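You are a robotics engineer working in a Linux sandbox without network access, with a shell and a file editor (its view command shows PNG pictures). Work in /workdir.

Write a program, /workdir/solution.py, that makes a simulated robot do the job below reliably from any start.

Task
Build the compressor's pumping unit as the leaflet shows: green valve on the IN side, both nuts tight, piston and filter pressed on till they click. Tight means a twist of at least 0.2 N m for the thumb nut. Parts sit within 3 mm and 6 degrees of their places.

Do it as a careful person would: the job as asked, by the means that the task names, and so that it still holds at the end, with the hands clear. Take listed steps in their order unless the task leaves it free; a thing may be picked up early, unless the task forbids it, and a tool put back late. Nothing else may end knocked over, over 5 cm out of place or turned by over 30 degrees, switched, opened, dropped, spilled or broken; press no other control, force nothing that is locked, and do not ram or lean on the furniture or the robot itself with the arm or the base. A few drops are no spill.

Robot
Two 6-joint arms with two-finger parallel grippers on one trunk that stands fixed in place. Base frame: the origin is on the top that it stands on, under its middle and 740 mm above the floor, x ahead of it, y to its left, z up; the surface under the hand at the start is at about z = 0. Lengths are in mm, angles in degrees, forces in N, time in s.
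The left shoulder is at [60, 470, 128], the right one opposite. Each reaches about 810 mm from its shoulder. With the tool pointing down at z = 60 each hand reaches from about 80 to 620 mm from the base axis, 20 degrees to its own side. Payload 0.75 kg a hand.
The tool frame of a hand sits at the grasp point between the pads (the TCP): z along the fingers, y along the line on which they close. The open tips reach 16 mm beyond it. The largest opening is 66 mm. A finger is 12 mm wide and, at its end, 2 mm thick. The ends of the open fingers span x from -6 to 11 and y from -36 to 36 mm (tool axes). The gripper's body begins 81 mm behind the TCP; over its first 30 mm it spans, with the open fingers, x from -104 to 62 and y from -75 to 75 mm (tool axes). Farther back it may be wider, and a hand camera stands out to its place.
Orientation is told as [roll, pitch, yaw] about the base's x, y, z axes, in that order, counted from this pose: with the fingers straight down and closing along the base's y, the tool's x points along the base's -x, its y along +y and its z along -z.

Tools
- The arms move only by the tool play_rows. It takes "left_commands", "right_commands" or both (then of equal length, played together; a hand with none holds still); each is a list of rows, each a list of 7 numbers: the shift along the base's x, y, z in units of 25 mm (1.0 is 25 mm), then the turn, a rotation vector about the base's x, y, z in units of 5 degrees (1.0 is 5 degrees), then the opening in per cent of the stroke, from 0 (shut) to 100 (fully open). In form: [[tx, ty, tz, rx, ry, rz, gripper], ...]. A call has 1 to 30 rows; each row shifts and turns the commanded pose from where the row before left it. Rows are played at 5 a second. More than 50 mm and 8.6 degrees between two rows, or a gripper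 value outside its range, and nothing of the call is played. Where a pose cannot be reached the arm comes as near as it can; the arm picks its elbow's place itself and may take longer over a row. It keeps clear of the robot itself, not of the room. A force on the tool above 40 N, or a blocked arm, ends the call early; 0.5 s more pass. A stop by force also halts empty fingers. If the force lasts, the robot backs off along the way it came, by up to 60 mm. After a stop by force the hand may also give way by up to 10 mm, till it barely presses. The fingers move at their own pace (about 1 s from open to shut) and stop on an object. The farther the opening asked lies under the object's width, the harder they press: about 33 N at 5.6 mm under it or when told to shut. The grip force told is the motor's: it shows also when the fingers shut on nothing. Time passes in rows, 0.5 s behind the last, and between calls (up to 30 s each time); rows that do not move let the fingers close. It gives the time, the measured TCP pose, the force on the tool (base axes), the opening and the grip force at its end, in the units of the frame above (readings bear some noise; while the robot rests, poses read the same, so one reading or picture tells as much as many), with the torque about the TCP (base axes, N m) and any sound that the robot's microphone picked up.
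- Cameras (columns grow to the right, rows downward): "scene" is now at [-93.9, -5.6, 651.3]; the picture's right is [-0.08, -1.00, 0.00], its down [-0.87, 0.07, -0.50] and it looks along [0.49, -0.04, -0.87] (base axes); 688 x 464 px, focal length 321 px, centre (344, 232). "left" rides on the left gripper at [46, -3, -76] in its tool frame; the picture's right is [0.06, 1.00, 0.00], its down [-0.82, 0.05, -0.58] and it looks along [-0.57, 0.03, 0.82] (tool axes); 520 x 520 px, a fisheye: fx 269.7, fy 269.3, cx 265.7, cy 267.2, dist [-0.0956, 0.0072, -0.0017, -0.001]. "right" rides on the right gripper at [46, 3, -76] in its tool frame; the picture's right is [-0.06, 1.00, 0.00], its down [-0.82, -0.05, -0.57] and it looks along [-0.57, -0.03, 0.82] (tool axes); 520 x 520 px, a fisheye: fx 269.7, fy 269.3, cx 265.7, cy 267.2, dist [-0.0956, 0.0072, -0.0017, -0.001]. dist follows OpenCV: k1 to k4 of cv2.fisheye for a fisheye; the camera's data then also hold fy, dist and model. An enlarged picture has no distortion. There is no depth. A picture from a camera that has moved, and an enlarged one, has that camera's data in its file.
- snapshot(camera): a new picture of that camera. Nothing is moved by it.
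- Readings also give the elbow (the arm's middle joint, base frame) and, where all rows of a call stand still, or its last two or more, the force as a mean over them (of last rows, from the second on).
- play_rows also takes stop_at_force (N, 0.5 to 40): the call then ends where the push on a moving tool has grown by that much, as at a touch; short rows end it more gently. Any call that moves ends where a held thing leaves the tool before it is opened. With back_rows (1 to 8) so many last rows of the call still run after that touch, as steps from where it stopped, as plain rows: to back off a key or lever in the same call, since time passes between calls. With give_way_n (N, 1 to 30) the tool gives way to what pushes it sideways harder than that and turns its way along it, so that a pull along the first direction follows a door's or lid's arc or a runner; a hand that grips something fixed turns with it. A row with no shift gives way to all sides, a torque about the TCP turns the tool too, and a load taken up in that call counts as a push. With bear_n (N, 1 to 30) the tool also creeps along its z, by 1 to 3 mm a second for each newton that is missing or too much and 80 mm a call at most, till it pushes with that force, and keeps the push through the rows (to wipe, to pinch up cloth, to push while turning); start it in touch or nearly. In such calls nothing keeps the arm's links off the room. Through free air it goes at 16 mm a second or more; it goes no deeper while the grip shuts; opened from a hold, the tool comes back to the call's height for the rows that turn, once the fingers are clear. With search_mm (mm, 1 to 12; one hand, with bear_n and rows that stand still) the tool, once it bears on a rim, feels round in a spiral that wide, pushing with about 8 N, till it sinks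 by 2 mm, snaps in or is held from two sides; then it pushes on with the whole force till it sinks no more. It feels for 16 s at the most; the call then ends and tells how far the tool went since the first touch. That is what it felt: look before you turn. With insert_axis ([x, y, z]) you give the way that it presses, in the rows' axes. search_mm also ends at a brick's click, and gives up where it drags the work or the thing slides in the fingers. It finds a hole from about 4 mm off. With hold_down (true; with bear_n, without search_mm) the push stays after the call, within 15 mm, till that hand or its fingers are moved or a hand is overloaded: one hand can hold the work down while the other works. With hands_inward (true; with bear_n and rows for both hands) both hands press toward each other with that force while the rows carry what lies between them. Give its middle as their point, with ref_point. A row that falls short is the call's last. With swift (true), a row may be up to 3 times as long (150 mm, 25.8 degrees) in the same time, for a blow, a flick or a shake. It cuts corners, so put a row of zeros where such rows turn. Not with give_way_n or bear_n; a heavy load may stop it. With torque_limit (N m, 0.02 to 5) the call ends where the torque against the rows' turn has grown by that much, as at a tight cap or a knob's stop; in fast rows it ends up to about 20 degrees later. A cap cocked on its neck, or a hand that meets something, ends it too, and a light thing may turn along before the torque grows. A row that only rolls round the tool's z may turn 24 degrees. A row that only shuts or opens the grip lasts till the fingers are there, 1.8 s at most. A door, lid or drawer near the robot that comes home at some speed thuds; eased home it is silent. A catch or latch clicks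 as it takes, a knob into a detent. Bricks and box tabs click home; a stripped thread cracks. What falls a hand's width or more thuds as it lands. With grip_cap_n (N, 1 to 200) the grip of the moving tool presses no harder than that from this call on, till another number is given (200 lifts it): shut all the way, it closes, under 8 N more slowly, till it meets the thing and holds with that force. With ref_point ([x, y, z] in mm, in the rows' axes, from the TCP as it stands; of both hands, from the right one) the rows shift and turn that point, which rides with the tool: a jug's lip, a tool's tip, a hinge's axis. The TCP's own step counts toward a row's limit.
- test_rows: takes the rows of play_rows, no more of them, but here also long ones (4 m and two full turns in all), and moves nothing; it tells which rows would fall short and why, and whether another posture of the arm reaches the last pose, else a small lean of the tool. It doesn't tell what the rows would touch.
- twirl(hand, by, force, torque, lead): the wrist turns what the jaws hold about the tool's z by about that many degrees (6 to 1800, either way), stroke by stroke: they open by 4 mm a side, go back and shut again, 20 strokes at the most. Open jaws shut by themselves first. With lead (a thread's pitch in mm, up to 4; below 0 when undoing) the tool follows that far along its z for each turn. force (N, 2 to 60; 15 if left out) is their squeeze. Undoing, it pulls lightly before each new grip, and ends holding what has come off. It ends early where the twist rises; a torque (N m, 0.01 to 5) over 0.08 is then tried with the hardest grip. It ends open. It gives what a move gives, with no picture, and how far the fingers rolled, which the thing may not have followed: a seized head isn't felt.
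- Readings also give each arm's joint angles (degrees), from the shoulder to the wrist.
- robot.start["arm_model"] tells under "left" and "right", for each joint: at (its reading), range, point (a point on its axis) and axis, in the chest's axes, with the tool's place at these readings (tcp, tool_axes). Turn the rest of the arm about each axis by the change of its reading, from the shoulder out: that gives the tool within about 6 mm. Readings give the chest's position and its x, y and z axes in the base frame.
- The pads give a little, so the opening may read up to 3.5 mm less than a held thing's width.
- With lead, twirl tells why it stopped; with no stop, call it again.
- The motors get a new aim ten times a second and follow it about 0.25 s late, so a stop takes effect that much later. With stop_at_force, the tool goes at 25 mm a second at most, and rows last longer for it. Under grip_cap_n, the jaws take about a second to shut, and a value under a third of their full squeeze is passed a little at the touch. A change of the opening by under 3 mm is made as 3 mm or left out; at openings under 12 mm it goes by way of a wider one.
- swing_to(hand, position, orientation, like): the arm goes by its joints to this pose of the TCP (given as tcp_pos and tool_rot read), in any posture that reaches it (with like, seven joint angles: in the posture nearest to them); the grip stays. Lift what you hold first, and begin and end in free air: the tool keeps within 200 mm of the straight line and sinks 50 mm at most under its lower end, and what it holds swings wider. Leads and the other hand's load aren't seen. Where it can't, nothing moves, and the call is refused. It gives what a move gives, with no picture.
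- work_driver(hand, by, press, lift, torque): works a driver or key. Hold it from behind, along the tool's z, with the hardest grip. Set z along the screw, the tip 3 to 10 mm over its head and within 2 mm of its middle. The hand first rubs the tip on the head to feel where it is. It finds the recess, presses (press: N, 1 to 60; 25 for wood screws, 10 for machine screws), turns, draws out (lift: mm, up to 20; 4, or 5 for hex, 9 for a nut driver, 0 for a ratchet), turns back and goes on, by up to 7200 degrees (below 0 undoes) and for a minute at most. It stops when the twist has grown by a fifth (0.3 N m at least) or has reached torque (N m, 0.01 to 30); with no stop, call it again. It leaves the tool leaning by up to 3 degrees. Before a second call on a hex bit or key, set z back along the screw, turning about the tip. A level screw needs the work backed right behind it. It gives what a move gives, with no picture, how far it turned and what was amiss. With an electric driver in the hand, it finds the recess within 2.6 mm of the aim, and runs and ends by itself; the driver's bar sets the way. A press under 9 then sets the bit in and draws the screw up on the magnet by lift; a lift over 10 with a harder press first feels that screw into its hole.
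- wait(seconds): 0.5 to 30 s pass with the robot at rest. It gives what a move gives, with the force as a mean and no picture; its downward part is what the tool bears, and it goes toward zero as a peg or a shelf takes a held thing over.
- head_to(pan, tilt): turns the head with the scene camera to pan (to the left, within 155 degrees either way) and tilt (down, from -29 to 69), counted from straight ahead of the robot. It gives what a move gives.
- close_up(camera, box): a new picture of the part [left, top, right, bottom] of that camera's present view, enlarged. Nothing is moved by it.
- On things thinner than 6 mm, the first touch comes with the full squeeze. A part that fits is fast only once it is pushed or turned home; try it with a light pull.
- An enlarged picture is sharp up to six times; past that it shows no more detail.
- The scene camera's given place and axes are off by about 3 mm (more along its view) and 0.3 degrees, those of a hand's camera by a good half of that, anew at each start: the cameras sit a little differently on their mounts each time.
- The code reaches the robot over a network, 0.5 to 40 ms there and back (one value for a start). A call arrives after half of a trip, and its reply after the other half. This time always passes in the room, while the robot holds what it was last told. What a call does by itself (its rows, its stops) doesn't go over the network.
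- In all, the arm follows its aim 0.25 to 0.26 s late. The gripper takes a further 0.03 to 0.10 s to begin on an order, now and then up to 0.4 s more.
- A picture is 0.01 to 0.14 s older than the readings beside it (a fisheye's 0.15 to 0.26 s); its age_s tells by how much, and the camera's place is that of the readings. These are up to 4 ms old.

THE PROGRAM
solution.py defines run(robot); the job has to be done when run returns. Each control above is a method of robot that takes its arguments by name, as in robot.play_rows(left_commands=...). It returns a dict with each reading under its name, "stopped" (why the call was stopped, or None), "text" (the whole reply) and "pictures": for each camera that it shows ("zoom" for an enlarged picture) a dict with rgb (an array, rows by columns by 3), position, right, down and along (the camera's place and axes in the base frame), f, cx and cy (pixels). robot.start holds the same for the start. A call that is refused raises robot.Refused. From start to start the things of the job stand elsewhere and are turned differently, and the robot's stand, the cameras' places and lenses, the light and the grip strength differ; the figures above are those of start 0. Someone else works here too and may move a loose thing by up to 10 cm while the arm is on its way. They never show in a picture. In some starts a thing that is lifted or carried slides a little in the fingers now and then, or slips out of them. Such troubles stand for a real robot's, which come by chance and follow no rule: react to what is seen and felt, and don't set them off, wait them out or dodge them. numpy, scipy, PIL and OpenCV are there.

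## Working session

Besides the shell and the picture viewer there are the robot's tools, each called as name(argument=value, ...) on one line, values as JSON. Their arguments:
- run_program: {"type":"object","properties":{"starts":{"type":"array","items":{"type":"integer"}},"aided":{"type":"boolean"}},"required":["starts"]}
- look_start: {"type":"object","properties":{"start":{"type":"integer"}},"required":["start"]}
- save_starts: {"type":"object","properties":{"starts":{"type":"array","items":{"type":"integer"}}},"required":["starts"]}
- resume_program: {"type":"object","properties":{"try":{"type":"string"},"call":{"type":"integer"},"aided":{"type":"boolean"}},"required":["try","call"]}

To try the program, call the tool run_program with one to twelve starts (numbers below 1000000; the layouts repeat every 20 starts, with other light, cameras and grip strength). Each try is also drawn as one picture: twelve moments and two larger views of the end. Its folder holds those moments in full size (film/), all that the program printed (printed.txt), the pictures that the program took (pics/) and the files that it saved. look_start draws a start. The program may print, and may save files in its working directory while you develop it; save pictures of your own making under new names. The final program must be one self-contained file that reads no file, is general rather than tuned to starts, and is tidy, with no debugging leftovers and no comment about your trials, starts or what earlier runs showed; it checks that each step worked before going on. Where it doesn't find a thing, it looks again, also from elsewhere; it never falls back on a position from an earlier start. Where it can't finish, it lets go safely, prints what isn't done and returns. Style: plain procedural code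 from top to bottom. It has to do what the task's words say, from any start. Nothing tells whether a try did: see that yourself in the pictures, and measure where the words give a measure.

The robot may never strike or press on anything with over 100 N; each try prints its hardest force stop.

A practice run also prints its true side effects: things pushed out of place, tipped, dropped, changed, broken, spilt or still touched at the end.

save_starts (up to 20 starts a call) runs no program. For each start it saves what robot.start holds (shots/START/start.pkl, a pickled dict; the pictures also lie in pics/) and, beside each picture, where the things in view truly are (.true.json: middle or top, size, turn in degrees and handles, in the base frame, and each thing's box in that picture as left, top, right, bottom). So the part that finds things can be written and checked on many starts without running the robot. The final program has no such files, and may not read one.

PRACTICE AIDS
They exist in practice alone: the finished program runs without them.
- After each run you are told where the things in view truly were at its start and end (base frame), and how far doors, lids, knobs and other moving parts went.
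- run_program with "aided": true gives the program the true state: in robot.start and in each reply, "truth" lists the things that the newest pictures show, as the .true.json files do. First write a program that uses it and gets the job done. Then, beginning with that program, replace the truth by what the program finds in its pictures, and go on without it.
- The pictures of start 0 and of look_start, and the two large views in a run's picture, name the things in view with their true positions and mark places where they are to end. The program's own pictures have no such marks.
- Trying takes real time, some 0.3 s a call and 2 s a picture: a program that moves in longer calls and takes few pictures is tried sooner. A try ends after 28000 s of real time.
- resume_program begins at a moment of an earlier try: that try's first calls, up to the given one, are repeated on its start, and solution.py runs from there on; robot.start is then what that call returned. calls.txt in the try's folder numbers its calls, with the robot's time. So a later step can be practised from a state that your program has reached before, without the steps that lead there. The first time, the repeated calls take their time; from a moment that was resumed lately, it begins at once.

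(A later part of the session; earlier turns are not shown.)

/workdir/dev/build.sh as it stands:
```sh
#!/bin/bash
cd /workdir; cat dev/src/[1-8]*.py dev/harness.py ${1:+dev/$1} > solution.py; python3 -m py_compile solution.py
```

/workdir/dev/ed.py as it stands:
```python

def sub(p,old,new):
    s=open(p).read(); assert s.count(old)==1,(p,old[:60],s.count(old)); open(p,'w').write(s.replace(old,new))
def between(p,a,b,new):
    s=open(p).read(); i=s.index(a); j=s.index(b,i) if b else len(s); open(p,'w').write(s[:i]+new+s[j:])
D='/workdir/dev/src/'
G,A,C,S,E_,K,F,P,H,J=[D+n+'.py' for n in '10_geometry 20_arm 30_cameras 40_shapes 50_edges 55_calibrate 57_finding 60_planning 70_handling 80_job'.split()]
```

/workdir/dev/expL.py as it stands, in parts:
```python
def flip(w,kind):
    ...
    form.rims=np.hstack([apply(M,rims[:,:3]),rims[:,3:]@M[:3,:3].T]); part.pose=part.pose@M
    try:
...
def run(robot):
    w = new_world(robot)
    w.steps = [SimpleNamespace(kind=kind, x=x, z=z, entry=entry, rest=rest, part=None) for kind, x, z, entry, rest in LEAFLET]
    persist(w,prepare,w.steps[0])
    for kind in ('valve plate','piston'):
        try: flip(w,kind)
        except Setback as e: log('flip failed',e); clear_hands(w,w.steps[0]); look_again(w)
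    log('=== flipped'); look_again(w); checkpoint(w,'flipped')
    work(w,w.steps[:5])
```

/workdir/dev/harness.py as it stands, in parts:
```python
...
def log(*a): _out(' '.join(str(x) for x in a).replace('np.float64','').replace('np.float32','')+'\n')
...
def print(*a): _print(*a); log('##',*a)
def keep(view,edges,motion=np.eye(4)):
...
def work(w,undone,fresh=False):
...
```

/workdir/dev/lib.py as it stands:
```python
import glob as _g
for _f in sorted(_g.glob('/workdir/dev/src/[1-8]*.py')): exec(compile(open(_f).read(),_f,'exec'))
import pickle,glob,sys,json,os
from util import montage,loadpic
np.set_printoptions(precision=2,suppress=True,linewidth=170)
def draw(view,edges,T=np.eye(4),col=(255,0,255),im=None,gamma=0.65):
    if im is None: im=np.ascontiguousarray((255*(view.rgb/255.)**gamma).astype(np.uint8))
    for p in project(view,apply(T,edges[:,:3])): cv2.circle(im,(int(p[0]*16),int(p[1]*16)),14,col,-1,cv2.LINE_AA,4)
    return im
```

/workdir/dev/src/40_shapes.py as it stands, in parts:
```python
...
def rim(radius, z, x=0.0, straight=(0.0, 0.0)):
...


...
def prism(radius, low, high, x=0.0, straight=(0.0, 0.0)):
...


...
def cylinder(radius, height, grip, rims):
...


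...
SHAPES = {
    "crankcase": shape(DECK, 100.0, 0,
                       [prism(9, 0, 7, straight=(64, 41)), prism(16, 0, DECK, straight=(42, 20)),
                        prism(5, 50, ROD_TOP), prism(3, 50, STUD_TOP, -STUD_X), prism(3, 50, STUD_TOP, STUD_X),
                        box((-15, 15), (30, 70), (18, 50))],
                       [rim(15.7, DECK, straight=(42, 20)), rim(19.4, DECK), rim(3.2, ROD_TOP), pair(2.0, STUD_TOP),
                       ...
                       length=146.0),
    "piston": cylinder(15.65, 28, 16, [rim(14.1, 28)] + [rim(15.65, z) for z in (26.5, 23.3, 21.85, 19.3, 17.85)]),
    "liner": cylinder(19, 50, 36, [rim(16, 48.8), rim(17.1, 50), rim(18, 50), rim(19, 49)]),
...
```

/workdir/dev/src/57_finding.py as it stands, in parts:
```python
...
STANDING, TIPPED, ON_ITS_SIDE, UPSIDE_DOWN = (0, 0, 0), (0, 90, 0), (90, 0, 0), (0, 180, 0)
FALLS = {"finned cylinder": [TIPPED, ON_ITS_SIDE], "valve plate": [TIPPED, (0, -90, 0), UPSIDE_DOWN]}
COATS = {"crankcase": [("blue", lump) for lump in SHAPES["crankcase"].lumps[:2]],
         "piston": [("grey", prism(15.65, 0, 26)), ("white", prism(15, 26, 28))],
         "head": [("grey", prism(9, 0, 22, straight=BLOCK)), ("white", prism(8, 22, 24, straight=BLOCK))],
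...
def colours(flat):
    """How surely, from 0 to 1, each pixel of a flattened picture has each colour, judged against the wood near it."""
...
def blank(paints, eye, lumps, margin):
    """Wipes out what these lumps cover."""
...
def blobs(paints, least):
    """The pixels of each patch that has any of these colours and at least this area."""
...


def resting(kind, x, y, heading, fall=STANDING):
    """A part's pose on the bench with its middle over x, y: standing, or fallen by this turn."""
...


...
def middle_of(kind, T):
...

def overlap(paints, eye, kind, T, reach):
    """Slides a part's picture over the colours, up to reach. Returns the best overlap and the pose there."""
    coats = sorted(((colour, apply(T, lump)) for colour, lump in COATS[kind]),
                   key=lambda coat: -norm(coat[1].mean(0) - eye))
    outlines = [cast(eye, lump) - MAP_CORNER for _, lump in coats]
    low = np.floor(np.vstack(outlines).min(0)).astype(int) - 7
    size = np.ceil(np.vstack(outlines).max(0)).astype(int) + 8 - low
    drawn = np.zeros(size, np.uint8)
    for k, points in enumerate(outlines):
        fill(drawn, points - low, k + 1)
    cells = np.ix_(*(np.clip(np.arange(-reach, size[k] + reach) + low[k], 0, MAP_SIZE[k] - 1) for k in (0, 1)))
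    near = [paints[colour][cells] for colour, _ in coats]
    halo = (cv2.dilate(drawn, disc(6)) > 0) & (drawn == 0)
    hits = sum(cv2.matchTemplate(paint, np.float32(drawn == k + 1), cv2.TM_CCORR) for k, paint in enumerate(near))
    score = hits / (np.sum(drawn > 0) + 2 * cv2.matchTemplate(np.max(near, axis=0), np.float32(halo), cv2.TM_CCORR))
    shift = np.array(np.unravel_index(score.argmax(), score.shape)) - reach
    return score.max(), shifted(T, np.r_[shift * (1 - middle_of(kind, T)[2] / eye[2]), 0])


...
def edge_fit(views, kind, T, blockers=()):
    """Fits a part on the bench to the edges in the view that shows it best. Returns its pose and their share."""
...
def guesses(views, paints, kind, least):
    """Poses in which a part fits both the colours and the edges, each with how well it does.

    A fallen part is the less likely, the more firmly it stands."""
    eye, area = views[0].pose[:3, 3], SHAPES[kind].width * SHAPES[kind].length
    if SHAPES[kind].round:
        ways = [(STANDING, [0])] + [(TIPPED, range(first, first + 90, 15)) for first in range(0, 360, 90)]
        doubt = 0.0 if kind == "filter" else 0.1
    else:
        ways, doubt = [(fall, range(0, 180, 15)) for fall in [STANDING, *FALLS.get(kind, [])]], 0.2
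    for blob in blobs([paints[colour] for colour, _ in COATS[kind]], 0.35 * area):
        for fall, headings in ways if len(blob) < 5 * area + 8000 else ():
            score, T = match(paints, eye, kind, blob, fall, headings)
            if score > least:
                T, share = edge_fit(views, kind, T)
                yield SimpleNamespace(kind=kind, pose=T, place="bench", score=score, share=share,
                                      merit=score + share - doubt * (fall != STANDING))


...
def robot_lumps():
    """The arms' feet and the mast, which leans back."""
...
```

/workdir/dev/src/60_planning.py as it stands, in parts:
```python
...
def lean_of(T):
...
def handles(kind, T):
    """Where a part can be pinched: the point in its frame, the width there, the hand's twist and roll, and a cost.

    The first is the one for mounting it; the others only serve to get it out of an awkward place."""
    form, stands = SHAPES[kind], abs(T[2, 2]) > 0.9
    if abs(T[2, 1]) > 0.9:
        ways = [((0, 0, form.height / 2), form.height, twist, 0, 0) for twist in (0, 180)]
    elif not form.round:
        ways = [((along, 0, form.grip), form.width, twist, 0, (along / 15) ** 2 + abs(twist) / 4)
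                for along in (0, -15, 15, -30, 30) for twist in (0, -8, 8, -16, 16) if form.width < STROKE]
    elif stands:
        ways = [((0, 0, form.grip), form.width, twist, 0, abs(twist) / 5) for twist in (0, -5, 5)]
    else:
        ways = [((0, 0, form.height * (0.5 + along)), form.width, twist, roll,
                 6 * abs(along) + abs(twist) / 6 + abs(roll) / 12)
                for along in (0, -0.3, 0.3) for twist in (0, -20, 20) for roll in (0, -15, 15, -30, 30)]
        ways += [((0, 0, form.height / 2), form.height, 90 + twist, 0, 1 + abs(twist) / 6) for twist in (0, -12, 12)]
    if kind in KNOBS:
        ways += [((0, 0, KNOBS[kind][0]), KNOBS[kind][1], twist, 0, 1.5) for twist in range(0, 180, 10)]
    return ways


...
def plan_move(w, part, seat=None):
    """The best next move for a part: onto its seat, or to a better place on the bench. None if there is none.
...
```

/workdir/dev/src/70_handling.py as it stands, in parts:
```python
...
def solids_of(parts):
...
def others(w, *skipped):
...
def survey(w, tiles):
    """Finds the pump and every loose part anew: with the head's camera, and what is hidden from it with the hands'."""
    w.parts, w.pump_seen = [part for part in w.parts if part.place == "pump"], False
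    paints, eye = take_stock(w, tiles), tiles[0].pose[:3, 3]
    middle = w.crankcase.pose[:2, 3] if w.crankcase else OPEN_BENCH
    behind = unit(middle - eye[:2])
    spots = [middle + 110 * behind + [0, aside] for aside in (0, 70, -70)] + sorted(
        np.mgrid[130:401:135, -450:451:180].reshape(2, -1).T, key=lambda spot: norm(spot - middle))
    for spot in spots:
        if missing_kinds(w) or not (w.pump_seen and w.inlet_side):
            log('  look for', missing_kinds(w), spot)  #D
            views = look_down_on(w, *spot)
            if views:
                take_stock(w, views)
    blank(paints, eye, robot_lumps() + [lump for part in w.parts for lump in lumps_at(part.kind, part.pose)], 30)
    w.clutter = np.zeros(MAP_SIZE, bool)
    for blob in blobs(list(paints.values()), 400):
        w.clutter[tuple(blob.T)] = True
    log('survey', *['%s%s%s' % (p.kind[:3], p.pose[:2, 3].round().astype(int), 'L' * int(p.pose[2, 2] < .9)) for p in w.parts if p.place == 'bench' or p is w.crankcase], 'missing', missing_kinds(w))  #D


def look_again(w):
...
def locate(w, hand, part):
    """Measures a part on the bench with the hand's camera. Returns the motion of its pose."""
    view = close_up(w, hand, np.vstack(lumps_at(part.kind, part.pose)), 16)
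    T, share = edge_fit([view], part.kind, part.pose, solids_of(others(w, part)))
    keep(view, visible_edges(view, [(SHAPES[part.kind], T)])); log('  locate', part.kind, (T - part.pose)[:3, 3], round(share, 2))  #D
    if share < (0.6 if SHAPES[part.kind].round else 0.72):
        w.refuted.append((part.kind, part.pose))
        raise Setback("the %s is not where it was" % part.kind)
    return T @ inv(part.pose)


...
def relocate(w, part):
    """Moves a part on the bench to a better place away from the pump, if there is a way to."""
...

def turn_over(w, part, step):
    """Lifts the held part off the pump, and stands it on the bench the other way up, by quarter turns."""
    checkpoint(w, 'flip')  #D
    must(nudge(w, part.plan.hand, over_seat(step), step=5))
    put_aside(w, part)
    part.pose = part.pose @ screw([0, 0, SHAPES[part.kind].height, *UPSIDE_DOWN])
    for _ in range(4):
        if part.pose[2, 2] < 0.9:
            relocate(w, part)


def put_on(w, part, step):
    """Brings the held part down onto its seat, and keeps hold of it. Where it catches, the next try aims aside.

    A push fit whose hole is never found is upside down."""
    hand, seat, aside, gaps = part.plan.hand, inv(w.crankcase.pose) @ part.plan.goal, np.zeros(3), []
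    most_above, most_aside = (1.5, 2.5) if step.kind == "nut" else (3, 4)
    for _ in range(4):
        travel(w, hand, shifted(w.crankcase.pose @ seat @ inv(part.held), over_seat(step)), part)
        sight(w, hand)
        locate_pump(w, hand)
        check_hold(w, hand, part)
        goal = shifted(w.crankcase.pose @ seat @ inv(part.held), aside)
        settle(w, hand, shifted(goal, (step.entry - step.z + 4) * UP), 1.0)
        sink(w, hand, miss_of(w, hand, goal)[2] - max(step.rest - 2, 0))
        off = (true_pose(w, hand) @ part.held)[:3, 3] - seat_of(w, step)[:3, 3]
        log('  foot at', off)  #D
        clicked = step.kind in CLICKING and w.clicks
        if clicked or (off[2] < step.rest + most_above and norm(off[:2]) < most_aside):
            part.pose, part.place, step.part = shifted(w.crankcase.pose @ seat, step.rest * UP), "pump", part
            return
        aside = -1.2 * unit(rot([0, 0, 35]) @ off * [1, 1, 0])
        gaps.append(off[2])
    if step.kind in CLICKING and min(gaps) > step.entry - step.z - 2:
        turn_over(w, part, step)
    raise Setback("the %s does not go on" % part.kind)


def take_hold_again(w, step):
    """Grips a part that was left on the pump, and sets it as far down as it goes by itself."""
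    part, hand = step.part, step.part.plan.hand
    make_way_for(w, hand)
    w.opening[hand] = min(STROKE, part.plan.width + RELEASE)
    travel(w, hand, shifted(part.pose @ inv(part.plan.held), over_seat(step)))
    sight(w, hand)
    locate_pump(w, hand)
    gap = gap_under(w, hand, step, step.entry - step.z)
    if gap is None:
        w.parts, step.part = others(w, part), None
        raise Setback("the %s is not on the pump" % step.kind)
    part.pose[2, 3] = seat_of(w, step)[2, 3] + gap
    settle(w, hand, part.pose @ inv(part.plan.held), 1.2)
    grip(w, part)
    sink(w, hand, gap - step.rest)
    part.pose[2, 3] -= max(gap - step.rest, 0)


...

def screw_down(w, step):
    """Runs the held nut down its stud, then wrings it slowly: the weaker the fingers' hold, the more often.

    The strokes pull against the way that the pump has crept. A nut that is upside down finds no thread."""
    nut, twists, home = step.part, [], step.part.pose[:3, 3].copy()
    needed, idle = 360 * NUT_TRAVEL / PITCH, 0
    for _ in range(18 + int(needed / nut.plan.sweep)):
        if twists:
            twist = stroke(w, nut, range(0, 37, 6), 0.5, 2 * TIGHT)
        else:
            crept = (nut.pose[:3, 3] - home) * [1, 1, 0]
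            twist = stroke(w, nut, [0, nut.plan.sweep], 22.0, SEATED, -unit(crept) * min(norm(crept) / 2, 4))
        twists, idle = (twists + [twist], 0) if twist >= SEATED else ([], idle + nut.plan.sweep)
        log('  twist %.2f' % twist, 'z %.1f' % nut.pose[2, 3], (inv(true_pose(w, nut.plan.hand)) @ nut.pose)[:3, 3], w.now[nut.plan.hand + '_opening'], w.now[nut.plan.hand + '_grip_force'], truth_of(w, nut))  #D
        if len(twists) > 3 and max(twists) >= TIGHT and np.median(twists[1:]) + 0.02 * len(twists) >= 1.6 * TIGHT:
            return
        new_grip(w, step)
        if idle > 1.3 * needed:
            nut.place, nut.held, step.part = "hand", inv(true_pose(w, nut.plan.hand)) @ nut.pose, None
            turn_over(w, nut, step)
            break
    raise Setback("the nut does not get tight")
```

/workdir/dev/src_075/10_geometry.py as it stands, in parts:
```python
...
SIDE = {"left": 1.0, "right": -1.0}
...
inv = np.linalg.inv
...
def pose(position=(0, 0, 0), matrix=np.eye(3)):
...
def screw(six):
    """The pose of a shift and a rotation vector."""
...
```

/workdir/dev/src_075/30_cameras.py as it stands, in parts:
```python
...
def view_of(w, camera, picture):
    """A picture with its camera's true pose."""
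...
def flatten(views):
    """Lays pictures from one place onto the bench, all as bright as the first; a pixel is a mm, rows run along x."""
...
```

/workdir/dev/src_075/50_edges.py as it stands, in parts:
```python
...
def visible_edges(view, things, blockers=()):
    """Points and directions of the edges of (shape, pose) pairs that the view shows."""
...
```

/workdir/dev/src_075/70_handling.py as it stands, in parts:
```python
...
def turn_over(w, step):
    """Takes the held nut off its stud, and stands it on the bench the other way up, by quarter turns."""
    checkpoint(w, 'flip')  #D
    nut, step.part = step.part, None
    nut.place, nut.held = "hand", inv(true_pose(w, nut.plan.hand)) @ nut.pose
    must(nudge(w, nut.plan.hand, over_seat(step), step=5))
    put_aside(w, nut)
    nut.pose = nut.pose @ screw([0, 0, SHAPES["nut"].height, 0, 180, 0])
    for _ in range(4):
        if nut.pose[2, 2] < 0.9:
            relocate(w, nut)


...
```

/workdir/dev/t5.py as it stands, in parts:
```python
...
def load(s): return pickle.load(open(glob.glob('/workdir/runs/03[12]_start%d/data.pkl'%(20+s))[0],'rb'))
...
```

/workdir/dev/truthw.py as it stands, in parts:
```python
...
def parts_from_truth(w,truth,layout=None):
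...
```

```bash
cd /workdir; for s in 163 170; do echo "=== $s"; grep -v "look for\|settle\|gripped" runs/079_start$s/log.txt | sed -E 's/survey cra.*(pis\[[^]]*\]L?).*(missing.*)/survey \1 \2/' | cut -c1-150 | head -75; done
```

```text
=== 163
  labels 1.38 -1
survey pis[325 271] missing []
== checkpoint cal call 34 t 60.5
relocate valve plate ('left', array([239.5, 355.7,  43.9]), (0.0), True, -40)
[0]  locate valve plate [0.1 0.3 0.7] 0.98
[1]  fit valve plate [-0.7 -0.1 -0.5] [ 0.1 -0.4  0.5] [0.93] 199
  sink 9>9.1 16>15.8 9>5.0 4>0.6 3>1.8 left -0.6 [-6.9, -1.8, 28.4]
  down at [ 1.4  2.6 -1.4] tips were 67.1
relocate valve plate ('left', array([242. , 329. ,  43.9]), (0.0), True, 0)
[2]  locate valve plate [-1.1 -1.2  0.8] 0.94
[3]  fit valve plate [ 0.3  0.7 -0. ] [-0.2  0.1 -0. ] [0.93] 220
  sink 9>9.0 16>16.0 9>4.9 4>2.3 left -0.5 [-3.5, 1.7, 21.1]
  down at [-0.1 -4.3 -1.6] tips were 69.1
relocate valve plate ('left', array([237.7, 357.5,  43.9]), (0.0), True, 0)
[4]  locate valve plate [-0.5  4.7  1.4] 0.92
[5]  fit valve plate [-0.1  0.4 -0.5] [ 0.2 -0.1  0.2] [0.94] 219
  sink 9>8.9 16>16.9 8>4.8 4>2.1 left -0.5 [-4.1, 4.1, 22.3]
  down at [ 0.8  0.1 -1.5] tips were 69.6
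relocate valve plate ('left', array([208.5, 364.3,  43.9]), (0.0), True, 0)
[6]  locate valve plate [-0.9 -0.6  1. ] 0.95
[7]  fit valve plate [ 0.4  0.1 -0.1] [-0.1  0.2  0. ] [0.95] 219
  sink 9>9.3 16>16.2 8>4.7 3>3.5 left -2.0 [-2.6, 2.4, 20.1]
  down at [ 0.9 -1.2 -3. ] tips were 68.6
relocate piston ('left', array([386. , 266. ,  15.5]), (0.0), True, -35)
[8]  locate piston [ 0.6 -0.2  0.8] 0.76
[9]  fit piston [ 0.4 -0.2 -0.5] [-2.7  0.1 -0.2] [0.78, 0.74] 269
  sink 9>8.3 16>15.2 9>5.2 4>0.6 3>0.8 left 0.5 [-3.2, 3.7, 18.0]
  down at [ 1.  -3.1 -0.7] tips were 36.2
relocate piston ('left', array([386., 252.,   0.]), (1.0), True, -35)
[10]  locate piston [ 0.7 -0.6  0.2] 0.82
[11]  fit piston [0.5 1.1 0.3] [-0.9  0.5 -0.4] [0.96] 219
  sink 9>8.4 16>15.7 10>6.6 4>0.3 3>0.2 left 1.1 [-4.9, 5.1, 19.4]
  down at [-0.  -2.8  0.2] tips were 36.7
=== flipped
survey pis[393 235]L missing []
== checkpoint flipped call 203 t 365.7
piston left leans -30/60 cost 0.9/5.5 [386. 252.   0.]   t 365.7 call 204
[12]  locate piston [-3.7  1.3 -0. ] 0.16
## Trouble with the piston: the piston is not where it was
survey pis[387 250] missing []
piston left leans -0/0 cost 0.0/0.0 True   t 435.9 call 250
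[13]  locate piston [ 0.6 -2.1  0.4] 0.61
[14]  fit crankcase [0.9 0.6 0.3] [-0.   0.  -0.3] [0.88] 291
[15]  fit piston [ 0.5 -1.5  3.2] [-12.4  -3.4  -0. ] [0.67, 0.63] 269
  sink 9>1.9 5>2.9 16>9.4 5>1.3 left 4.4 [0.5, 0.0, 29.8]
  foot at [ 0.1 -0.9  4.2]
[16]  fit crankcase [-0.4 -0.1  0.2] [ 0.   0.  -0.4] [0.96] 204
[17]  fit piston [-0.5  1.8 12.5] [-3.8  1.3  0.5] [0.59, 0.64] 257
  sink 9>1.2 5>-0.0 left 16.9 [-0.1, -1.2, 21.3]
  foot at [-0.8  0.4 16.8]
[18]  fit crankcase [ 0.1 -0.3 -0.1] [ 0.   0.  -0.1] [0.95] 185
[19]  fit piston [-0.4 -0.2  0.5] [-0.7 -0.7 -0.2] [0.65, 0.62] 261
  sink 9>1.4 5>-0.0 left 17.2 [-0.1, -0.6, 20.9]
  foot at [ 1.3  0.1 17. ]
[20]  fit crankcase [-0.1  0.1  0. ] [ 0.   0.  -0.1] [0.94] 186
[21]  fit piston [-0.   0.4  1.1] [ 2.  -0.1 -0.1] [0.64, 0.65] 264
  sink 9>0.1 5>-0.0 left 18.4 [0.5, -1.8, 21.5]
  foot at [-1.3 -1.  18.2]
## Trouble with the piston: the piston does not go on
[22]  fit piston [0.2 0.1 0.1] [ 0.3 -0.1 -0.1] [0.7, 0.65] 262
  sink 9>10.8 12>10.2 left -0.7 [2.0, -1.2, 3.4]
  down at [0.3 2.  9. ] tips were 22.3
survey pis[386 222] missing []
piston left leans -0/0 cost 0.0/0.0 True   t 574.5 call 356
[23]  locate piston [ 0.3 -2.5  0.4] 0.59
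## Trouble with the piston: the piston is not where it was
survey pis[386 220] missing []
piston left leans -0/0 cost 0.0/0.0 True   t 637.5 call 402
[24]  locate piston [ 0.1 -0.9  0.5] 0.6
## Trouble with the piston: the piston is not where it was
survey pis[386 221] missing []
piston left leans -0/0 cost 0.0/0.0 True   t 700.0 call 448
[25]  locate piston [-0.  -2.1  0.5] 0.58
## Trouble with the piston: the piston is not where it was
survey pis[372 213]L missing []
=== 170
  labels 1.31 -1
survey pis[ 42 189] missing []
== checkpoint cal call 34 t 55.3
relocate valve plate ('left', array([350. , 329. ,  43.9]), (0.0), True, -30)
[0]  locate valve plate [ 0.4 -0.2  0.5] 1.0
[1]  fit valve plate [ 0.5  0.6 -0. ] [-0.5 -0.3 -0.2] [0.92] 200
  sink 9>8.6 16>16.3 9>6.5 3>0.2 left 0.6 [-4.0, 3.1, 14.0]
  down at [ 0.8 -0.6 -0.3] tips were 68.0
relocate valve plate ('left', array([350. , 329. ,  43.9]), (0.0), True, 0)
[2]  locate valve plate [ 0.5 -0.9  1.6] 0.94
[3]  fit valve plate [ 0.7 -0.7 -0.6] [-0.1 -0.2  0.1] [0.87] 218
  sink 9>8.7 16>16.7 9>5.2 4>1.2 3>2.1 left -1.3 [-3.3, 0.9, 18.9]
  down at [ 0.5 -1.8 -2.3] tips were 70.7
relocate valve plate ('left', array([350. , 329. ,  43.9]), (0.0), True, 0)
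[4]  locate valve plate [-1.4  2.7  1.3] 0.91
[5]  fit valve plate [ 0.7 -0.7 -0.3] [-0.1  0.1 -0.1] [0.9] 218
  sink 9>9.2 16>15.3 9>5.3 4>1.1 3>2.2 left -1.3 [-5.5, 2.0, 21.5]
  down at [-0.5 -2.3 -2.4] tips were 69.4
relocate valve plate ('left', array([350. , 329. ,  43.9]), (0.0), True, 0)
[6]  locate valve plate [-1.   3.4  1.6] 0.93
[7]  fit valve plate [ 0.8 -0.6 -0.5] [-0.1  0.  -0.1] [0.88] 218
  sink 9>8.8 16>15.1 9>5.2 4>1.0 3>2.5 left -1.5 [-4.0, 0.6, 19.9]
  down at [-0.1 -0.8 -2.6] tips were 68.6
relocate piston ('left', array([398.1, 223. ,  15.5]), (0.0), True, -30)
[8]  locate piston [0.7 0.4 1.1] 0.71
[9]  fit piston [-12.2  -7.3  -4.8] [-2.8  2.8  1.8] [0.64, 0.87] 251
  sink 9>9.9 16>14.6 8>3.7 4>0.4 3>2.0 left -0.6 [-0.2, 0.9, 13.3]
  down at [ 0.3  0.6 -1.5] tips were 41.1
relocate piston ('left', array([386., 216.,   0.]), (1.0), True, -30)
[10]  locate piston [-4.1  3.7  0.5] 0.82
[11]  fit piston [ 0.6 -0.4  0.1] [-0.3  0.6 -0.1] [0.96] 223
  sink 9>9.6 16>15.3 9>5.0 4>0.1 4>0.1 left 1.5 [-2.8, 3.4, 18.9]
  down at [-1.4 -0.1  0.6] tips were 37.3
=== flipped
survey pis[381 206]L missing []
== checkpoint flipped call 186 t 380.1
piston left leans -35/55 cost 2.3/8.2 [206.  36.   0.]  rough t 406.7 call 190
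[12]  locate piston [-1.5 -0.6 -0.2] 0.24
## Trouble with the piston: the piston is not where it was
survey pis[384 218] missing []
piston left leans 25/25 cost 0.6/3.8 True   t 459.4 call 219
[13]  locate piston [-1.  -1.9  1.3] 0.53
## Trouble with the piston: the piston is not where it was
survey pis[375 205]L missing []
piston left leans -30/60 cost 1.7/7.9 [206.  36.   0.]   t 543.0 call 283
[14]  locate piston [3.  5.2 0.1] 0.23
## Trouble with the piston: the piston is not where it was
survey pis[385 217] missing []
piston left leans 25/25 cost 0.6/3.8 True   t 653.6 call 347
[15]  locate piston [-1.6 -0.4  1.4] 0.57
## Trouble with the piston: the piston is not where it was
survey pis[394 224]L missing []
piston left leans -40/50 cost 1.3/7.0 [206.  36.   0.]   t 743.8 call 411
[16]  locate piston [ 1.1 -2.5 -0. ] 0.16
## Trouble with the piston: the piston is not where it was
survey pis[368 218]L missing []
piston left leans -40/50 cost 1.3/6.9 [206.  36.   0.]   t 834.7 call 440
[17]  locate piston [ 1.  -2.9 -0.1] 0.21
## Trouble with the piston: the piston is not where it was
survey pis[386 231]L missing []
piston left leans -30/60 cost 0.8/7.1 [206.  36.   0.]   t 1007.9 call 576
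[18]  locate piston [6.  0.6 0.1] 0.15
## Trouble with the piston: the piston is not where it was
survey cra[ 219 -116] nut[ 305 -398] fin[318  20] nut[ 174 -386] gre[ 394 -166] hea[ 428 -404] fil[126 -84]L spa[ 205 -456] spa[407  -8] red[ 302 -339
## Trouble with the piston: there is no piston that a hand can get at
## Not done: piston, liner, finned cylinder, valve plate, green valve
```

```bash
cd /workdir; python3 - <<'E'
from PIL import Image
fs=[('079_start163',n) for n in (2,11,13,22,23)]+[('079_start170',n) for n in (10,13,15)]
im=Image.new('RGB',(4*400,2*400))
for k,(r,n) in enumerate(fs):
    p=Image.open('runs/%s/fit%03d.jpg'%(r,n)).convert('RGB'); p.thumbnail((400,400)); im.paste(p,(400*(k%4),400*(k//4)))
im.save('/tmp/m.jpg',quality=88)
E
```

```text
(no output)
```

View /tmp/m.jpg

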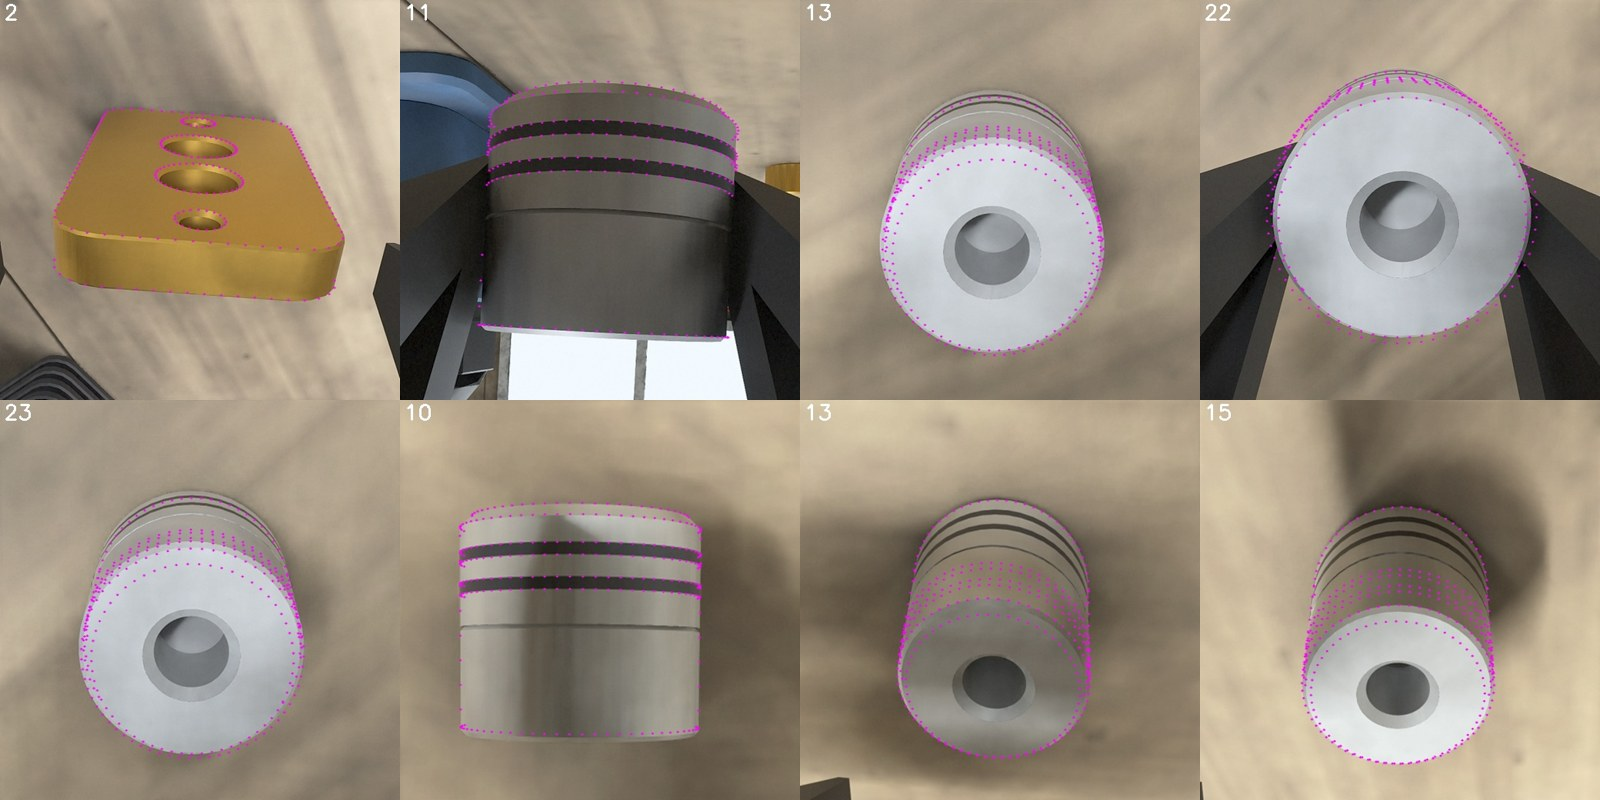

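```bash
cd /workdir; python3 - <<'E'
exec(open('/workdir/dev/ed.py').read())
# back to the nut-only turn_over
old=open('/workdir/dev/src_075/70_handling.py').read()
cur=open(H).read()
def grab(s,a,b): return s[s.index(a):s.index(b,s.index(a))]
cur=cur.replace(grab(cur,'def turn_over','def take_hold_again'),grab(old,'def put_on','def take_hold_again'))
cur=cur[:cur.index('def screw_down')]+old[old.index('def turn_over'):]
open(H,'w').write(cur)
sub(H,'''    nut.pose = nut.pose @ screw([0, 0, SHAPES["nut"].height, 0, 180, 0])
''','''    nut.pose = turned_over(nut)
''')
sub(F,'''def overlap(''','''def turned_over(part):
    return part.pose @ screw([0, 0, SHAPES[part.kind].height, *UPSIDE_DOWN])


def overlap(''')
sub(F,'''FALLS = {"finned cylinder": [TIPPED, ON_ITS_SIDE], "valve plate": [TIPPED, (0, -90, 0), UPSIDE_DOWN]}
''','''FALLS = {"finned cylinder": [TIPPED, ON_ITS_SIDE], "valve plate": [TIPPED, (0, -90, 0), UPSIDE_DOWN],
         "piston": [UPSIDE_DOWN], "filter": [UPSIDE_DOWN]}
''')
between(F,'    if SHAPES[kind].round:\n        ways = [(STANDING','    for blob in blobs(','''    turns = [0] if SHAPES[kind].round else range(0, 180, 15)
    ways = [(STANDING, turns, 0.0)] + [(fall, turns, 0.2) for fall in FALLS.get(kind, [])]
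    if SHAPES[kind].round:
        ways += [(TIPPED, range(first, first + 90, 15), 0.1 * (kind != "filter")) for first in range(0, 360, 90)]
''')
sub(F,'for fall, headings in ways if','for fall, headings, doubt in ways if')
sub(F,'''share=share,
                                      merit=score + share - doubt * (fall != STANDING))''','''share=share,
                                      merit=score + share - doubt)''')
sub(F,'''

    A fallen part is the less likely, the more firmly it stands."""''','''

    The less likely ways for it to rest count for less."""''')
sub(F,'''("white", prism(15, 26, 28))],''','''("white", prism(15, 26, 28)), ("white", prism(15, 0, 1))],''')
sub(S,'''cylinder(15.65, 28, 16, [rim(14.1, 28)] + [rim(15.65, z) for z in (26.5, 23.3, 21.85, 19.3, 17.85)]),''',
'''cylinder(15.65, 28, 16, [rim(14.1, 28), rim(6.8, 0), rim(5.3, 1.5)]
                       + [rim(15.65, z) for z in (26.5, 23.3, 21.85, 19.3, 17.85)]),''')
sub(P,'''        ways = [((along, 0, form.grip), form.width, twist, 0, (along / 15) ** 2 + abs(twist) / 4)
''','''        height = form.grip if stands else max(form.grip, 10.5)
        ways = [((along, 0, height), form.width, twist, 0, (along / 15) ** 2 + abs(twist) / 4)
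''')
between(H,'    T, share = edge_fit([view], part.kind','        w.refuted.append','''    blockers = solids_of(others(w, part))
    T, share = edge_fit([view], part.kind, part.pose, blockers)
    rival = edge_fit([view], part.kind, turned_over(part), blockers)[1] if part.kind in FALLS else 0.0
    keep(view, visible_edges(view, [(SHAPES[part.kind], T)])); log('  locate', part.kind, (T - part.pose)[:3, 3], round(share, 2), 'rival %.2f' % rival)  #D
    if share < max(0.6 if SHAPES[part.kind].round else 0.72, rival - 0.15):
''')
E
diff dev/src_075/70_handling.py dev/src/70_handling.py | cut -c1-170
cd dev; cat > tpl2.py <<'E'
from lib import *
import time
from t5 import load
def show(vs,tag,kind):
    paints=colours(flatten(vs)); eye=vs[0].pose[:3,3]
    blank(paints, eye, robot_lumps(), 2)
    gs=sorted(guesses(vs,paints,kind,0.5),key=lambda g:-g.merit)
    print(tag,[(middle_of(g.kind,g.pose).round().astype(int).tolist()[:2],int(round(g.pose[2,2])),round(float(g.score),2),round(g.share,2),round(float(g.merit),2)) for g in gs[:3]])
    return gs
def tiles(run,w,n):
    vs=[]
    for k in range(7):
        f='/workdir/runs/%s/pics/%03d_%s'%(run,n+k,'zoom' if k else 'scene'); p=json.load(open(f+'.json')); p['rgb']=cv2.imread(f+'.png')[...,::-1].copy()
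        vs.append(view_of(w,'scene',p))
    return vs
if sys.argv[1]=='a':
  for kind in ('piston','filter'):
    for s in range(20): show(load(s)['tiles'],s,kind)
else:
  for run in ('079_start163','079_start170'):
    w,_=pickle.load(open('/workdir/runs/%s/cp_flipped.pkl'%run,'rb'))
    sc=sorted(int(os.path.basename(f).split('_')[0]) for f in glob.glob('/workdir/runs/%s/pics/*_scene.png'%run))
    for n in sc[2:5]: show(tiles(run,w,n),n,'piston')
    show(tiles(run,w,n),n,'valve plate')
E
python3 tpl2.py a > /tmp/a.txt & python3 tpl2.py b; wait; cat /tmp/a.txt
```

```text
185,187c185,189
<     T, share = edge_fit([view], part.kind, part.pose, solids_of(others(w, part)))
<     keep(view, visible_edges(view, [(SHAPES[part.kind], T)])); log('  locate', part.kind, (T - part.pose)[:3, 3], round(share, 2))  #D
<     if share < 0.6:
---
>     blockers = solids_of(others(w, part))
>     T, share = edge_fit([view], part.kind, part.pose, blockers)
>     rival = edge_fit([view], part.kind, turned_over(part), blockers)[1] if part.kind in FALLS else 0.0
>     keep(view, visible_edges(view, [(SHAPES[part.kind], T)])); log('  locate', part.kind, (T - part.pose)[:3, 3], round(share, 2), 'rival %.2f' % rival)  #D
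>     if share < max(0.6 if SHAPES[part.kind].round else 0.72, rival - 0.15):
254c256
<     return gap if share > 0.55 else None
---
>     return gap if share > 0.7 and gap > -3 else None
499c501
<     nut.pose = nut.pose @ screw([0, 0, SHAPES["nut"].height, 0, 180, 0])
---
>     nut.pose = turned_over(nut)
194 [([386, 248], -1, 0.88, 0.97, 1.64), ([387, 248], 1, 0.88, 0.64, 1.52), ([389, 249], 0, 0.7, 0.91, 1.51)]
243 [([386, 248], -1, 0.88, 0.96, 1.64), ([387, 248], 1, 0.88, 0.66, 1.54), ([389, 249], 0, 0.7, 0.9, 1.5)]
354 [([385, 220], -1, 0.88, 0.94, 1.62), ([386, 220], 1, 0.88, 0.67, 1.55), ([385, 220], 0, 0.85, 0.65, 1.39)]
354 [([207, 359], 0, 0.82, 0.65, 1.27), ([228, 381], 1, 0.8, 0.44, 1.24), ([211, 363], 0, 0.82, 0.46, 1.08)]
194 [([383, 216], -1, 0.86, 0.96, 1.62), ([384, 217], 1, 0.85, 0.65, 1.5), ([383, 216], 0, 0.81, 0.66, 1.37)]
225 [([383, 216], -1, 0.85, 0.96, 1.61), ([384, 217], 1, 0.85, 0.65, 1.5), ([384, 216], 0, 0.81, 0.65, 1.36)]
256 [([383, 216], -1, 0.85, 0.96, 1.62), ([384, 217], 1, 0.85, 0.66, 1.51), ([383, 216], 0, 0.81, 0.68, 1.38)]
256 [([349, 325], 0, 0.94, 0.95, 1.69), ([349, 325], 0, 0.94, 0.67, 1.41), ([385, 346], 1, 0.63, 0.4, 1.04)]
0 [([272, 233], 1, 0.85, 0.9, 1.76), ([560, -86], 0, 0.56, 0.88, 1.34), ([560, -86], 0, 0.56, 0.88, 1.34)]
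1 [([425, 365], 1, 0.87, 0.94, 1.81), ([422, 363], 0, 0.75, 0.64, 1.29), ([423, 364], 0, 0.75, 0.64, 1.29)]
2 [([184, 312], 1, 0.84, 0.93, 1.77), ([183, 311], -1, 0.85, 0.77, 1.42), ([186, 307], 0, 0.66, 0.66, 1.22)]
3 [([324, 271], 1, 0.88, 0.92, 1.81), ([323, 271], 0, 0.8, 0.63, 1.33), ([323, 271], -1, 0.87, 0.66, 1.33)]
4 [([35, 289], 1, 0.86, 0.94, 1.79), ([35, 288], -1, 0.86, 0.73, 1.39), ([36, 284], 0, 0.77, 0.58, 1.25)]
5 [([264, 327], 1, 0.9, 0.91, 1.81), ([263, 326], 0, 0.86, 0.61, 1.36), ([263, 326], -1, 0.9, 0.66, 1.35)]
6 [([263, 99], 1, 0.85, 0.85, 1.7), ([262, 99], -1, 0.87, 0.61, 1.28), ([263, 99], 0, 0.79, 0.51, 1.21)]
7 [([263, 221], 1, 0.85, 0.89, 1.75), ([550, -62], 0, 0.62, 0.95, 1.47), ([550, -62], 0, 0.62, 0.89, 1.42)]
8 [([492, 309], 1, 0.89, 0.94, 1.84), ([593, -190], 1, 0.52, 0.96, 1.49), ([607, -195], 0, 0.58, 0.98, 1.46)]
9 [([159, -190], 1, 0.9, 0.92, 1.82), ([165, -195], -1, 0.91, 0.7, 1.4), ([-113, 23], 0, 0.5, 0.87, 1.27)]
10 [([45, 186], 1, 0.82, 0.85, 1.67), ([47, 188], -1, 0.83, 0.73, 1.37), ([46, 185], 0, 0.73, 0.59, 1.22)]
11 [([312, 324], 1, 0.89, 0.89, 1.78), ([312, 323], -1, 0.89, 0.61, 1.3), ([311, 323], 0, 0.79, 0.58, 1.27)]
12 [([180, 225], 1, 0.85, 0.98, 1.83), ([186, 230], -1, 0.87, 0.84, 1.51), ([181, 221], 0, 0.68, 0.77, 1.35)]
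13 [([340, -119], 1, 0.85, 0.88, 1.73), ([557, -140], 0, 0.54, 0.94, 1.38), ([559, -140], 0, 0.54, 0.92, 1.36)]
14 [([257, 157], 1, 0.86, 0.88, 1.74), ([256, 157], -1, 0.88, 0.73, 1.4), ([257, 157], 0, 0.84, 0.54, 1.28)]
15 [([214, 178], 1, 0.92, 0.96, 1.87), ([213, 177], -1, 0.91, 0.7, 1.41), ([214, 177], 0, 0.87, 0.53, 1.3)]
16 [([160, 232], 1, 0.84, 0.93, 1.77), ([160, 231], -1, 0.85, 0.67, 1.32), ([160, 231], 0, 0.8, 0.55, 1.25)]
17 [([361, 472], 1, 0.92, 0.95, 1.87), ([360, 470], 0, 0.9, 0.71, 1.51), ([360, 471], 0, 0.91, 0.63, 1.43)]
18 [([340, 2], 1, 0.92, 0.81, 1.73), ([351, 2], -1, 0.93, 0.62, 1.36), ([339, 2], 0, 0.89, 0.56, 1.35)]
19 [([118, 237], 1, 0.84, 0.89, 1.73), ([124, 243], -1, 0.83, 0.66, 1.29), ([119, 234], 0, 0.83, 0.48, 1.21)]
0 [([206, -83], 0, 0.87, 0.98, 1.85), ([206, -83], 0, 0.83, 0.97, 1.79), ([200, -82], 0, 0.7, 0.7, 1.41)]
1 [([339, -261], 0, 0.88, 0.97, 1.86), ([339, -261], 0, 0.85, 0.97, 1.83), ([339, -261], 0, 0.71, 0.65, 1.36)]
2 [([94, 27], 0, 0.78, 0.98, 1.77), ([89, 24], 0, 0.68, 0.62, 1.31)]
3 [([181, -179], 0, 0.79, 0.95, 1.74), ([181, -179], 0, 0.79, 0.95, 1.74), ([186, -180], 0, 0.65, 0.78, 1.43)]
4 [([126, -273], 0, 0.79, 0.93, 1.72), ([127, -273], 0, 0.63, 0.68, 1.31), ([127, -267], 0, 0.58, 0.62, 1.2)]
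5 [([70, -240], 0, 0.83, 0.96, 1.8), ([70, -240], 0, 0.69, 0.96, 1.65), ([70, -240], 0, 0.67, 0.64, 1.31)]
6 [([354, -79], 0, 0.9, 0.98, 1.88), ([354, -79], 0, 0.8, 0.98, 1.78), ([355, -79], 0, 0.76, 0.57, 1.33)]
7 [([11, -182], 0, 0.85, 0.98, 1.82), ([11, -182], 0, 0.82, 0.98, 1.79), ([11, -183], 0, 0.68, 0.79, 1.47)]
8 [([440, 107], 0, 0.75, 0.89, 1.64), ([443, 112], 0, 0.67, 0.64, 1.31), ([438, 108], 0, 0.61, 0.65, 1.26)]
9 [([240, -214], 0, 0.89, 0.97, 1.86), ([240, -214], 0, 0.84, 0.97, 1.81), ([240, -214], 0, 0.7, 0.49, 1.19)]
10 [([114, -71], 0, 0.86, 0.95, 1.81), ([114, -71], 0, 0.67, 0.57, 1.24), ([-116, 20], 1, 0.5, 0.7, 1.2)]
11 [([268, -89], 0, 0.83, 0.97, 1.8), ([268, -89], 0, 0.78, 0.97, 1.75), ([268, -89], 0, 0.67, 0.65, 1.33)]
12 [([318, -167], 0, 0.9, 0.96, 1.86), ([318, -167], 0, 0.73, 0.96, 1.68), ([319, -167], 0, 0.71, 0.54, 1.25)]
13 [([318, -183], 0, 0.82, 0.94, 1.76), ([319, -183], 0, 0.66, 0.64, 1.3)]
14 [([461, -105], 0, 0.74, 0.95, 1.69), ([461, -106], 0, 0.63, 0.73, 1.36), ([456, -106], 0, 0.61, 0.71, 1.32)]
15 [([250, -184], 0, 0.76, 0.96, 1.72), ([250, -184], 0, 0.76, 0.96, 1.72), ([251, -183], 0, 0.57, 0.69, 1.27)]
16 [([7, -134], 0, 0.76, 0.94, 1.7), ([7, -134], 0, 0.6, 0.94, 1.54), ([5, -128], 0, 0.62, 0.55, 1.17)]
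17 [([361, -63], 0, 0.85, 0.98, 1.84), ([361, -63], 0, 0.73, 0.98, 1.71), ([362, -63], 0, 0.73, 0.64, 1.36)]
18 [([176, -389], 0, 0.88, 0.94, 1.83), ([171, -384], 0, 0.76, 0.76, 1.52), ([92, 37], 1, 0.61, 0.54, 1.15)]
19 [([396, -236], 0, 0.71, 0.96, 1.67), ([396, -236], 0, 0.66, 0.95, 1.6), ([396, -237], 0, 0.6, 0.76, 1.37)]
```

```bash
cd /workdir; python3 - <<'E'
exec(open('/workdir/dev/ed.py').read())
sub(H,'''    blockers = solids_of(others(w, part))
    T, share = edge_fit([view], part.kind, part.pose, blockers)
    rival = edge_fit([view], part.kind, turned_over(part), blockers)[1] if part.kind in FALLS else 0.0
''','''    blockers, two_faced = solids_of(others(w, part)), UPSIDE_DOWN in FALLS.get(part.kind, [])
    T, share = edge_fit([view], part.kind, part.pose, blockers)
    rival = edge_fit([view], part.kind, turned_over(part), blockers)[1] if two_faced else 0.0
''')
E
cd dev; cat > ttop4.py <<'E'
from lib import *
import time
exec(open('truthw.py').read())
L=pickle.load(open('layouts.pkl','rb'))
import lib; lib.log=print; lib.robot_allows=robot_allows=lambda *a:True
rng=np.random.default_rng(int(sys.argv[1]))
for s in map(int,sys.argv[1:]):
  for k,z in (('valve plate',112),('piston',72) if s%2 else ('filter',146)):
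    w=SimpleNamespace(setbacks=[],error={h:np.zeros(18) for h in SIDE}); parts_from_truth(w,L[s],s); t0=time.time()
    for kk,zz in (('piston',72),('liner',62),('finned cylinder',66)) if k!='piston' else ():
        part=[p for p in w.parts if p.kind==kk][0]; part.pose=w.crankcase.pose@pose([0,0,zz]); part.place='pump'
    part=[p for p in w.parts if p.kind==k][0]; seat=w.crankcase.pose@pose([0,0,z])
    hd=rng.uniform(0,360); part.pose=resting(k,*middle_of(k,part.pose)[:2],hd,UPSIDE_DOWN)
    o='%s %s %d'%(k,part.pose[:2,3].astype(int),hd)
    for i in range(6):
        p=plan_move(w,part,seat)
        if p is None: o+=' NONE'; break
        G=p.goal@inv(p.held)
        o+=' %s%d/%d%s c%.1f'%(p.hand[0].upper(),round(lean_of(p.tool)),round(lean_of(G)),'' if p.clean else '~',p.total)
        part.pose=p.goal
        if p.final: break
        o+=' > %s%s'%(p.goal[:2,3].astype(int),'xyz'[abs(p.goal[2,:3]).argmax()])
    print(s,o,'%.0fs'%(time.time()-t0),flush=True)
E
(python3 ttop4.py 0 1 2 3 6 & python3 ttop4.py 10 11 13 14 17; wait) 2>&1 | sort -n
```

```text
0 filter [203 -82] 97 L-35/55 c15.7 > [294 241]x L-35/55 c5.3 > [314 252]z L5/5 c0.2 18s
0 valve plate [451 -27] 229 L-35/55~ c32.0 > [390 254]x L61/-29 c5.2 10s
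1 piston [423 367] 5 L-40/50 c13.8 > [373 353]x L-30/60 c5.4 > [386 360]z L0/0 c0.0 14s
1 valve plate [258 354] 14 L-35/55 c13.5 > [309 357]x L-40/50 c5.3 > [314 360]z L0/0 c0.1 18s
2 filter [94 28] 328 L-40/50 c14.5 > [258 277]x L-35/55 c5.2 > [278 288]z L0/0 c0.0 18s
2 valve plate [153 148] 292 L-30/60~ c20.3 > [244 292]x L-40/50 c5.5 > [278 324]z L0/0 c0.0 11s
3 piston [325 269] 262 L-30/60 c14.6 > [357 275]x L-35/55 c5.6 > [350 288]z L0/0 c0.0 15s
3 valve plate [219 361] 218 L-35/55 c13.6 > [309 357]x L-40/50 c5.3 > [314 360]z L0/0 c0.1 17s
6 filter [352 -78] 336 R-30/60 c14.7 > [314 194]x L40/-50 c5.5 > [314 180]z L5/5 c0.3 20s
6 valve plate [ 85 236] 195 L-40/50 c14.3 > [206 257]x L-40/50 c5.5 > [206 252]z L5/5 c0.3 12s
10 filter [112 -70] 74 L-50/40 c17.9 > [339 -52]x R-30/60 c5.6 > [278  36]z R0/0 c0.1 14s
10 valve plate [172 132] 344 L-30/60 c15.3 > [316  76]x L45/-45 c6.7 > [242  36]z R0/0 c0.1 18s
11 piston [309 320] 53 L-40/50 c13.7 > [278 338]x L-40/50 c5.5 > [278 324]z L5/5 c0.1 17s
11 valve plate [425 331] 298 L-30/60 c13.5 > [386 365]x L61/-29 c5.2 12s
13 piston [ 338 -118] 48 R-40/50 c15.3 > [ 301 -353]x R-35/55 c6.3 > [ 314 -360]z R10/10 c0.8 19s
13 valve plate [218 304] 184 L-35/55 c13.5 > [242 293]x L-40/50 c5.4 > [242 288]z L0/0 c0.1 16s
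14 filter [ 460 -108] 303 R-30/60 c15.3 > [242 230]x L40/-50 c5.3 > [242 252]z L5/5 c0.2 17s
14 valve plate [456 130] 248 L-30/60 c13.9 > [390 218]x L-30/60 c5.4 > [386 252]z L5/5 c0.2 15s
17 piston [362 471] 344 L-35/55 c13.8 > [379 347]x L-35/55 c5.2 > [386 360]z L0/0 c0.0 16s
17 valve plate [258 303] 153 L-35/55 c13.5 > [280 292]x L61/-29 c5.3 14s
```

```bash
cd /workdir; python3 - <<'E'
s=open('dev/expL.py').read()
s=s.replace("for kind in ('valve plate','piston'):","for kind in ('valve plate','piston','filter'):")
s=s.replace("    work(w,w.steps[:5])\n","""    work(w,w.steps[:5])
    f=next(p for p in w.parts if p.kind=='filter'); log('filter up',f.pose[2,2])
    for _ in range(3):
        if f.pose[2,2]<.9: relocate(w,f)
    look_again(w)
""")
open('dev/expL.py','w').write(s)
E
dev/build.sh expL.py
```

```text
(no output)
```

run_program(starts=[163])

```text
start 163: the program ran to its end; ended at 701 s after 427 calls; force stops 1, the hardest at 40 N; side effects: none; picture: runs/080_start163/film.png
truly, at the start (base frame, mm): cylinder liner middle [251.0, 226.0, 25.0], turned -49.0 degrees; finned cylinder middle [359.0, 438.0, 23.0], turned -170.0 degrees; valve plate middle [219.0, 361.0, 5.0], turned 59.0 degrees; inlet valve middle [132.0, -100.0, 10.0], turned 164.0 degrees; outlet valve middle [269.0, -163.0, 10.0], turned -118.0 degrees; cylinder head middle [91.0, -210.0, 18.0], turned 157.0 degrees; black spacer middle [325.0, -279.0, 4.0], turned 143.0 degrees; black spacer middle [348.0, -73.0, 4.0], turned 167.0 degrees; piston middle [325.0, 269.0, 14.0], turned 48.0 degrees; thumb nut middle [232.0, -66.0, 7.0], turned 81.0 degrees; thumb nut middle [410.0, -1.0, 7.0], turned 142.0 degrees; intake filter middle [183.0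, -180.0, 15.0], turned 172.0 degrees; pump crankcase middle [280.0, 80.0, 81.0], turned -90.0 degrees; leaflet middle [576.0, 172.0, 133.0], turned -92.0 degrees
truly, at the end (base frame, mm): finned cylinder middle [269.0, 82.0, 89.0], turned 90.0 degrees; valve plate middle [269.0, 82.0, 117.0], turned -90.0 degrees; inlet valve middle [269.0, 94.0, 126.0], turned 59.0 degrees; outlet valve middle [269.0, -163.0, 10.0], turned -118.0 degrees; cylinder head middle [91.0, -210.0, 18.0], turned 157.0 degrees; black spacer middle [325.0, -279.0, 4.0], turned 143.0 degrees; black spacer middle [348.0, -73.0, 4.0], turned 167.0 degrees; thumb nut middle [232.0, -66.0, 7.0], turned 81.0 degrees; thumb nut middle [410.0, -1.0, 7.0], turned 142.0 degrees; intake filter middle [204.0, -285.0, 22.0], turned -63.0 degrees; pressure gauge middle [240.0, 723.0, 43.0], turned -90.0 degrees; regulator bonnet middle [355.0, 720.0, 32.0], turned -90.0 degrees; wooden stand middle [240.0, 775.0, 11.0], turned -90.0 degrees
```

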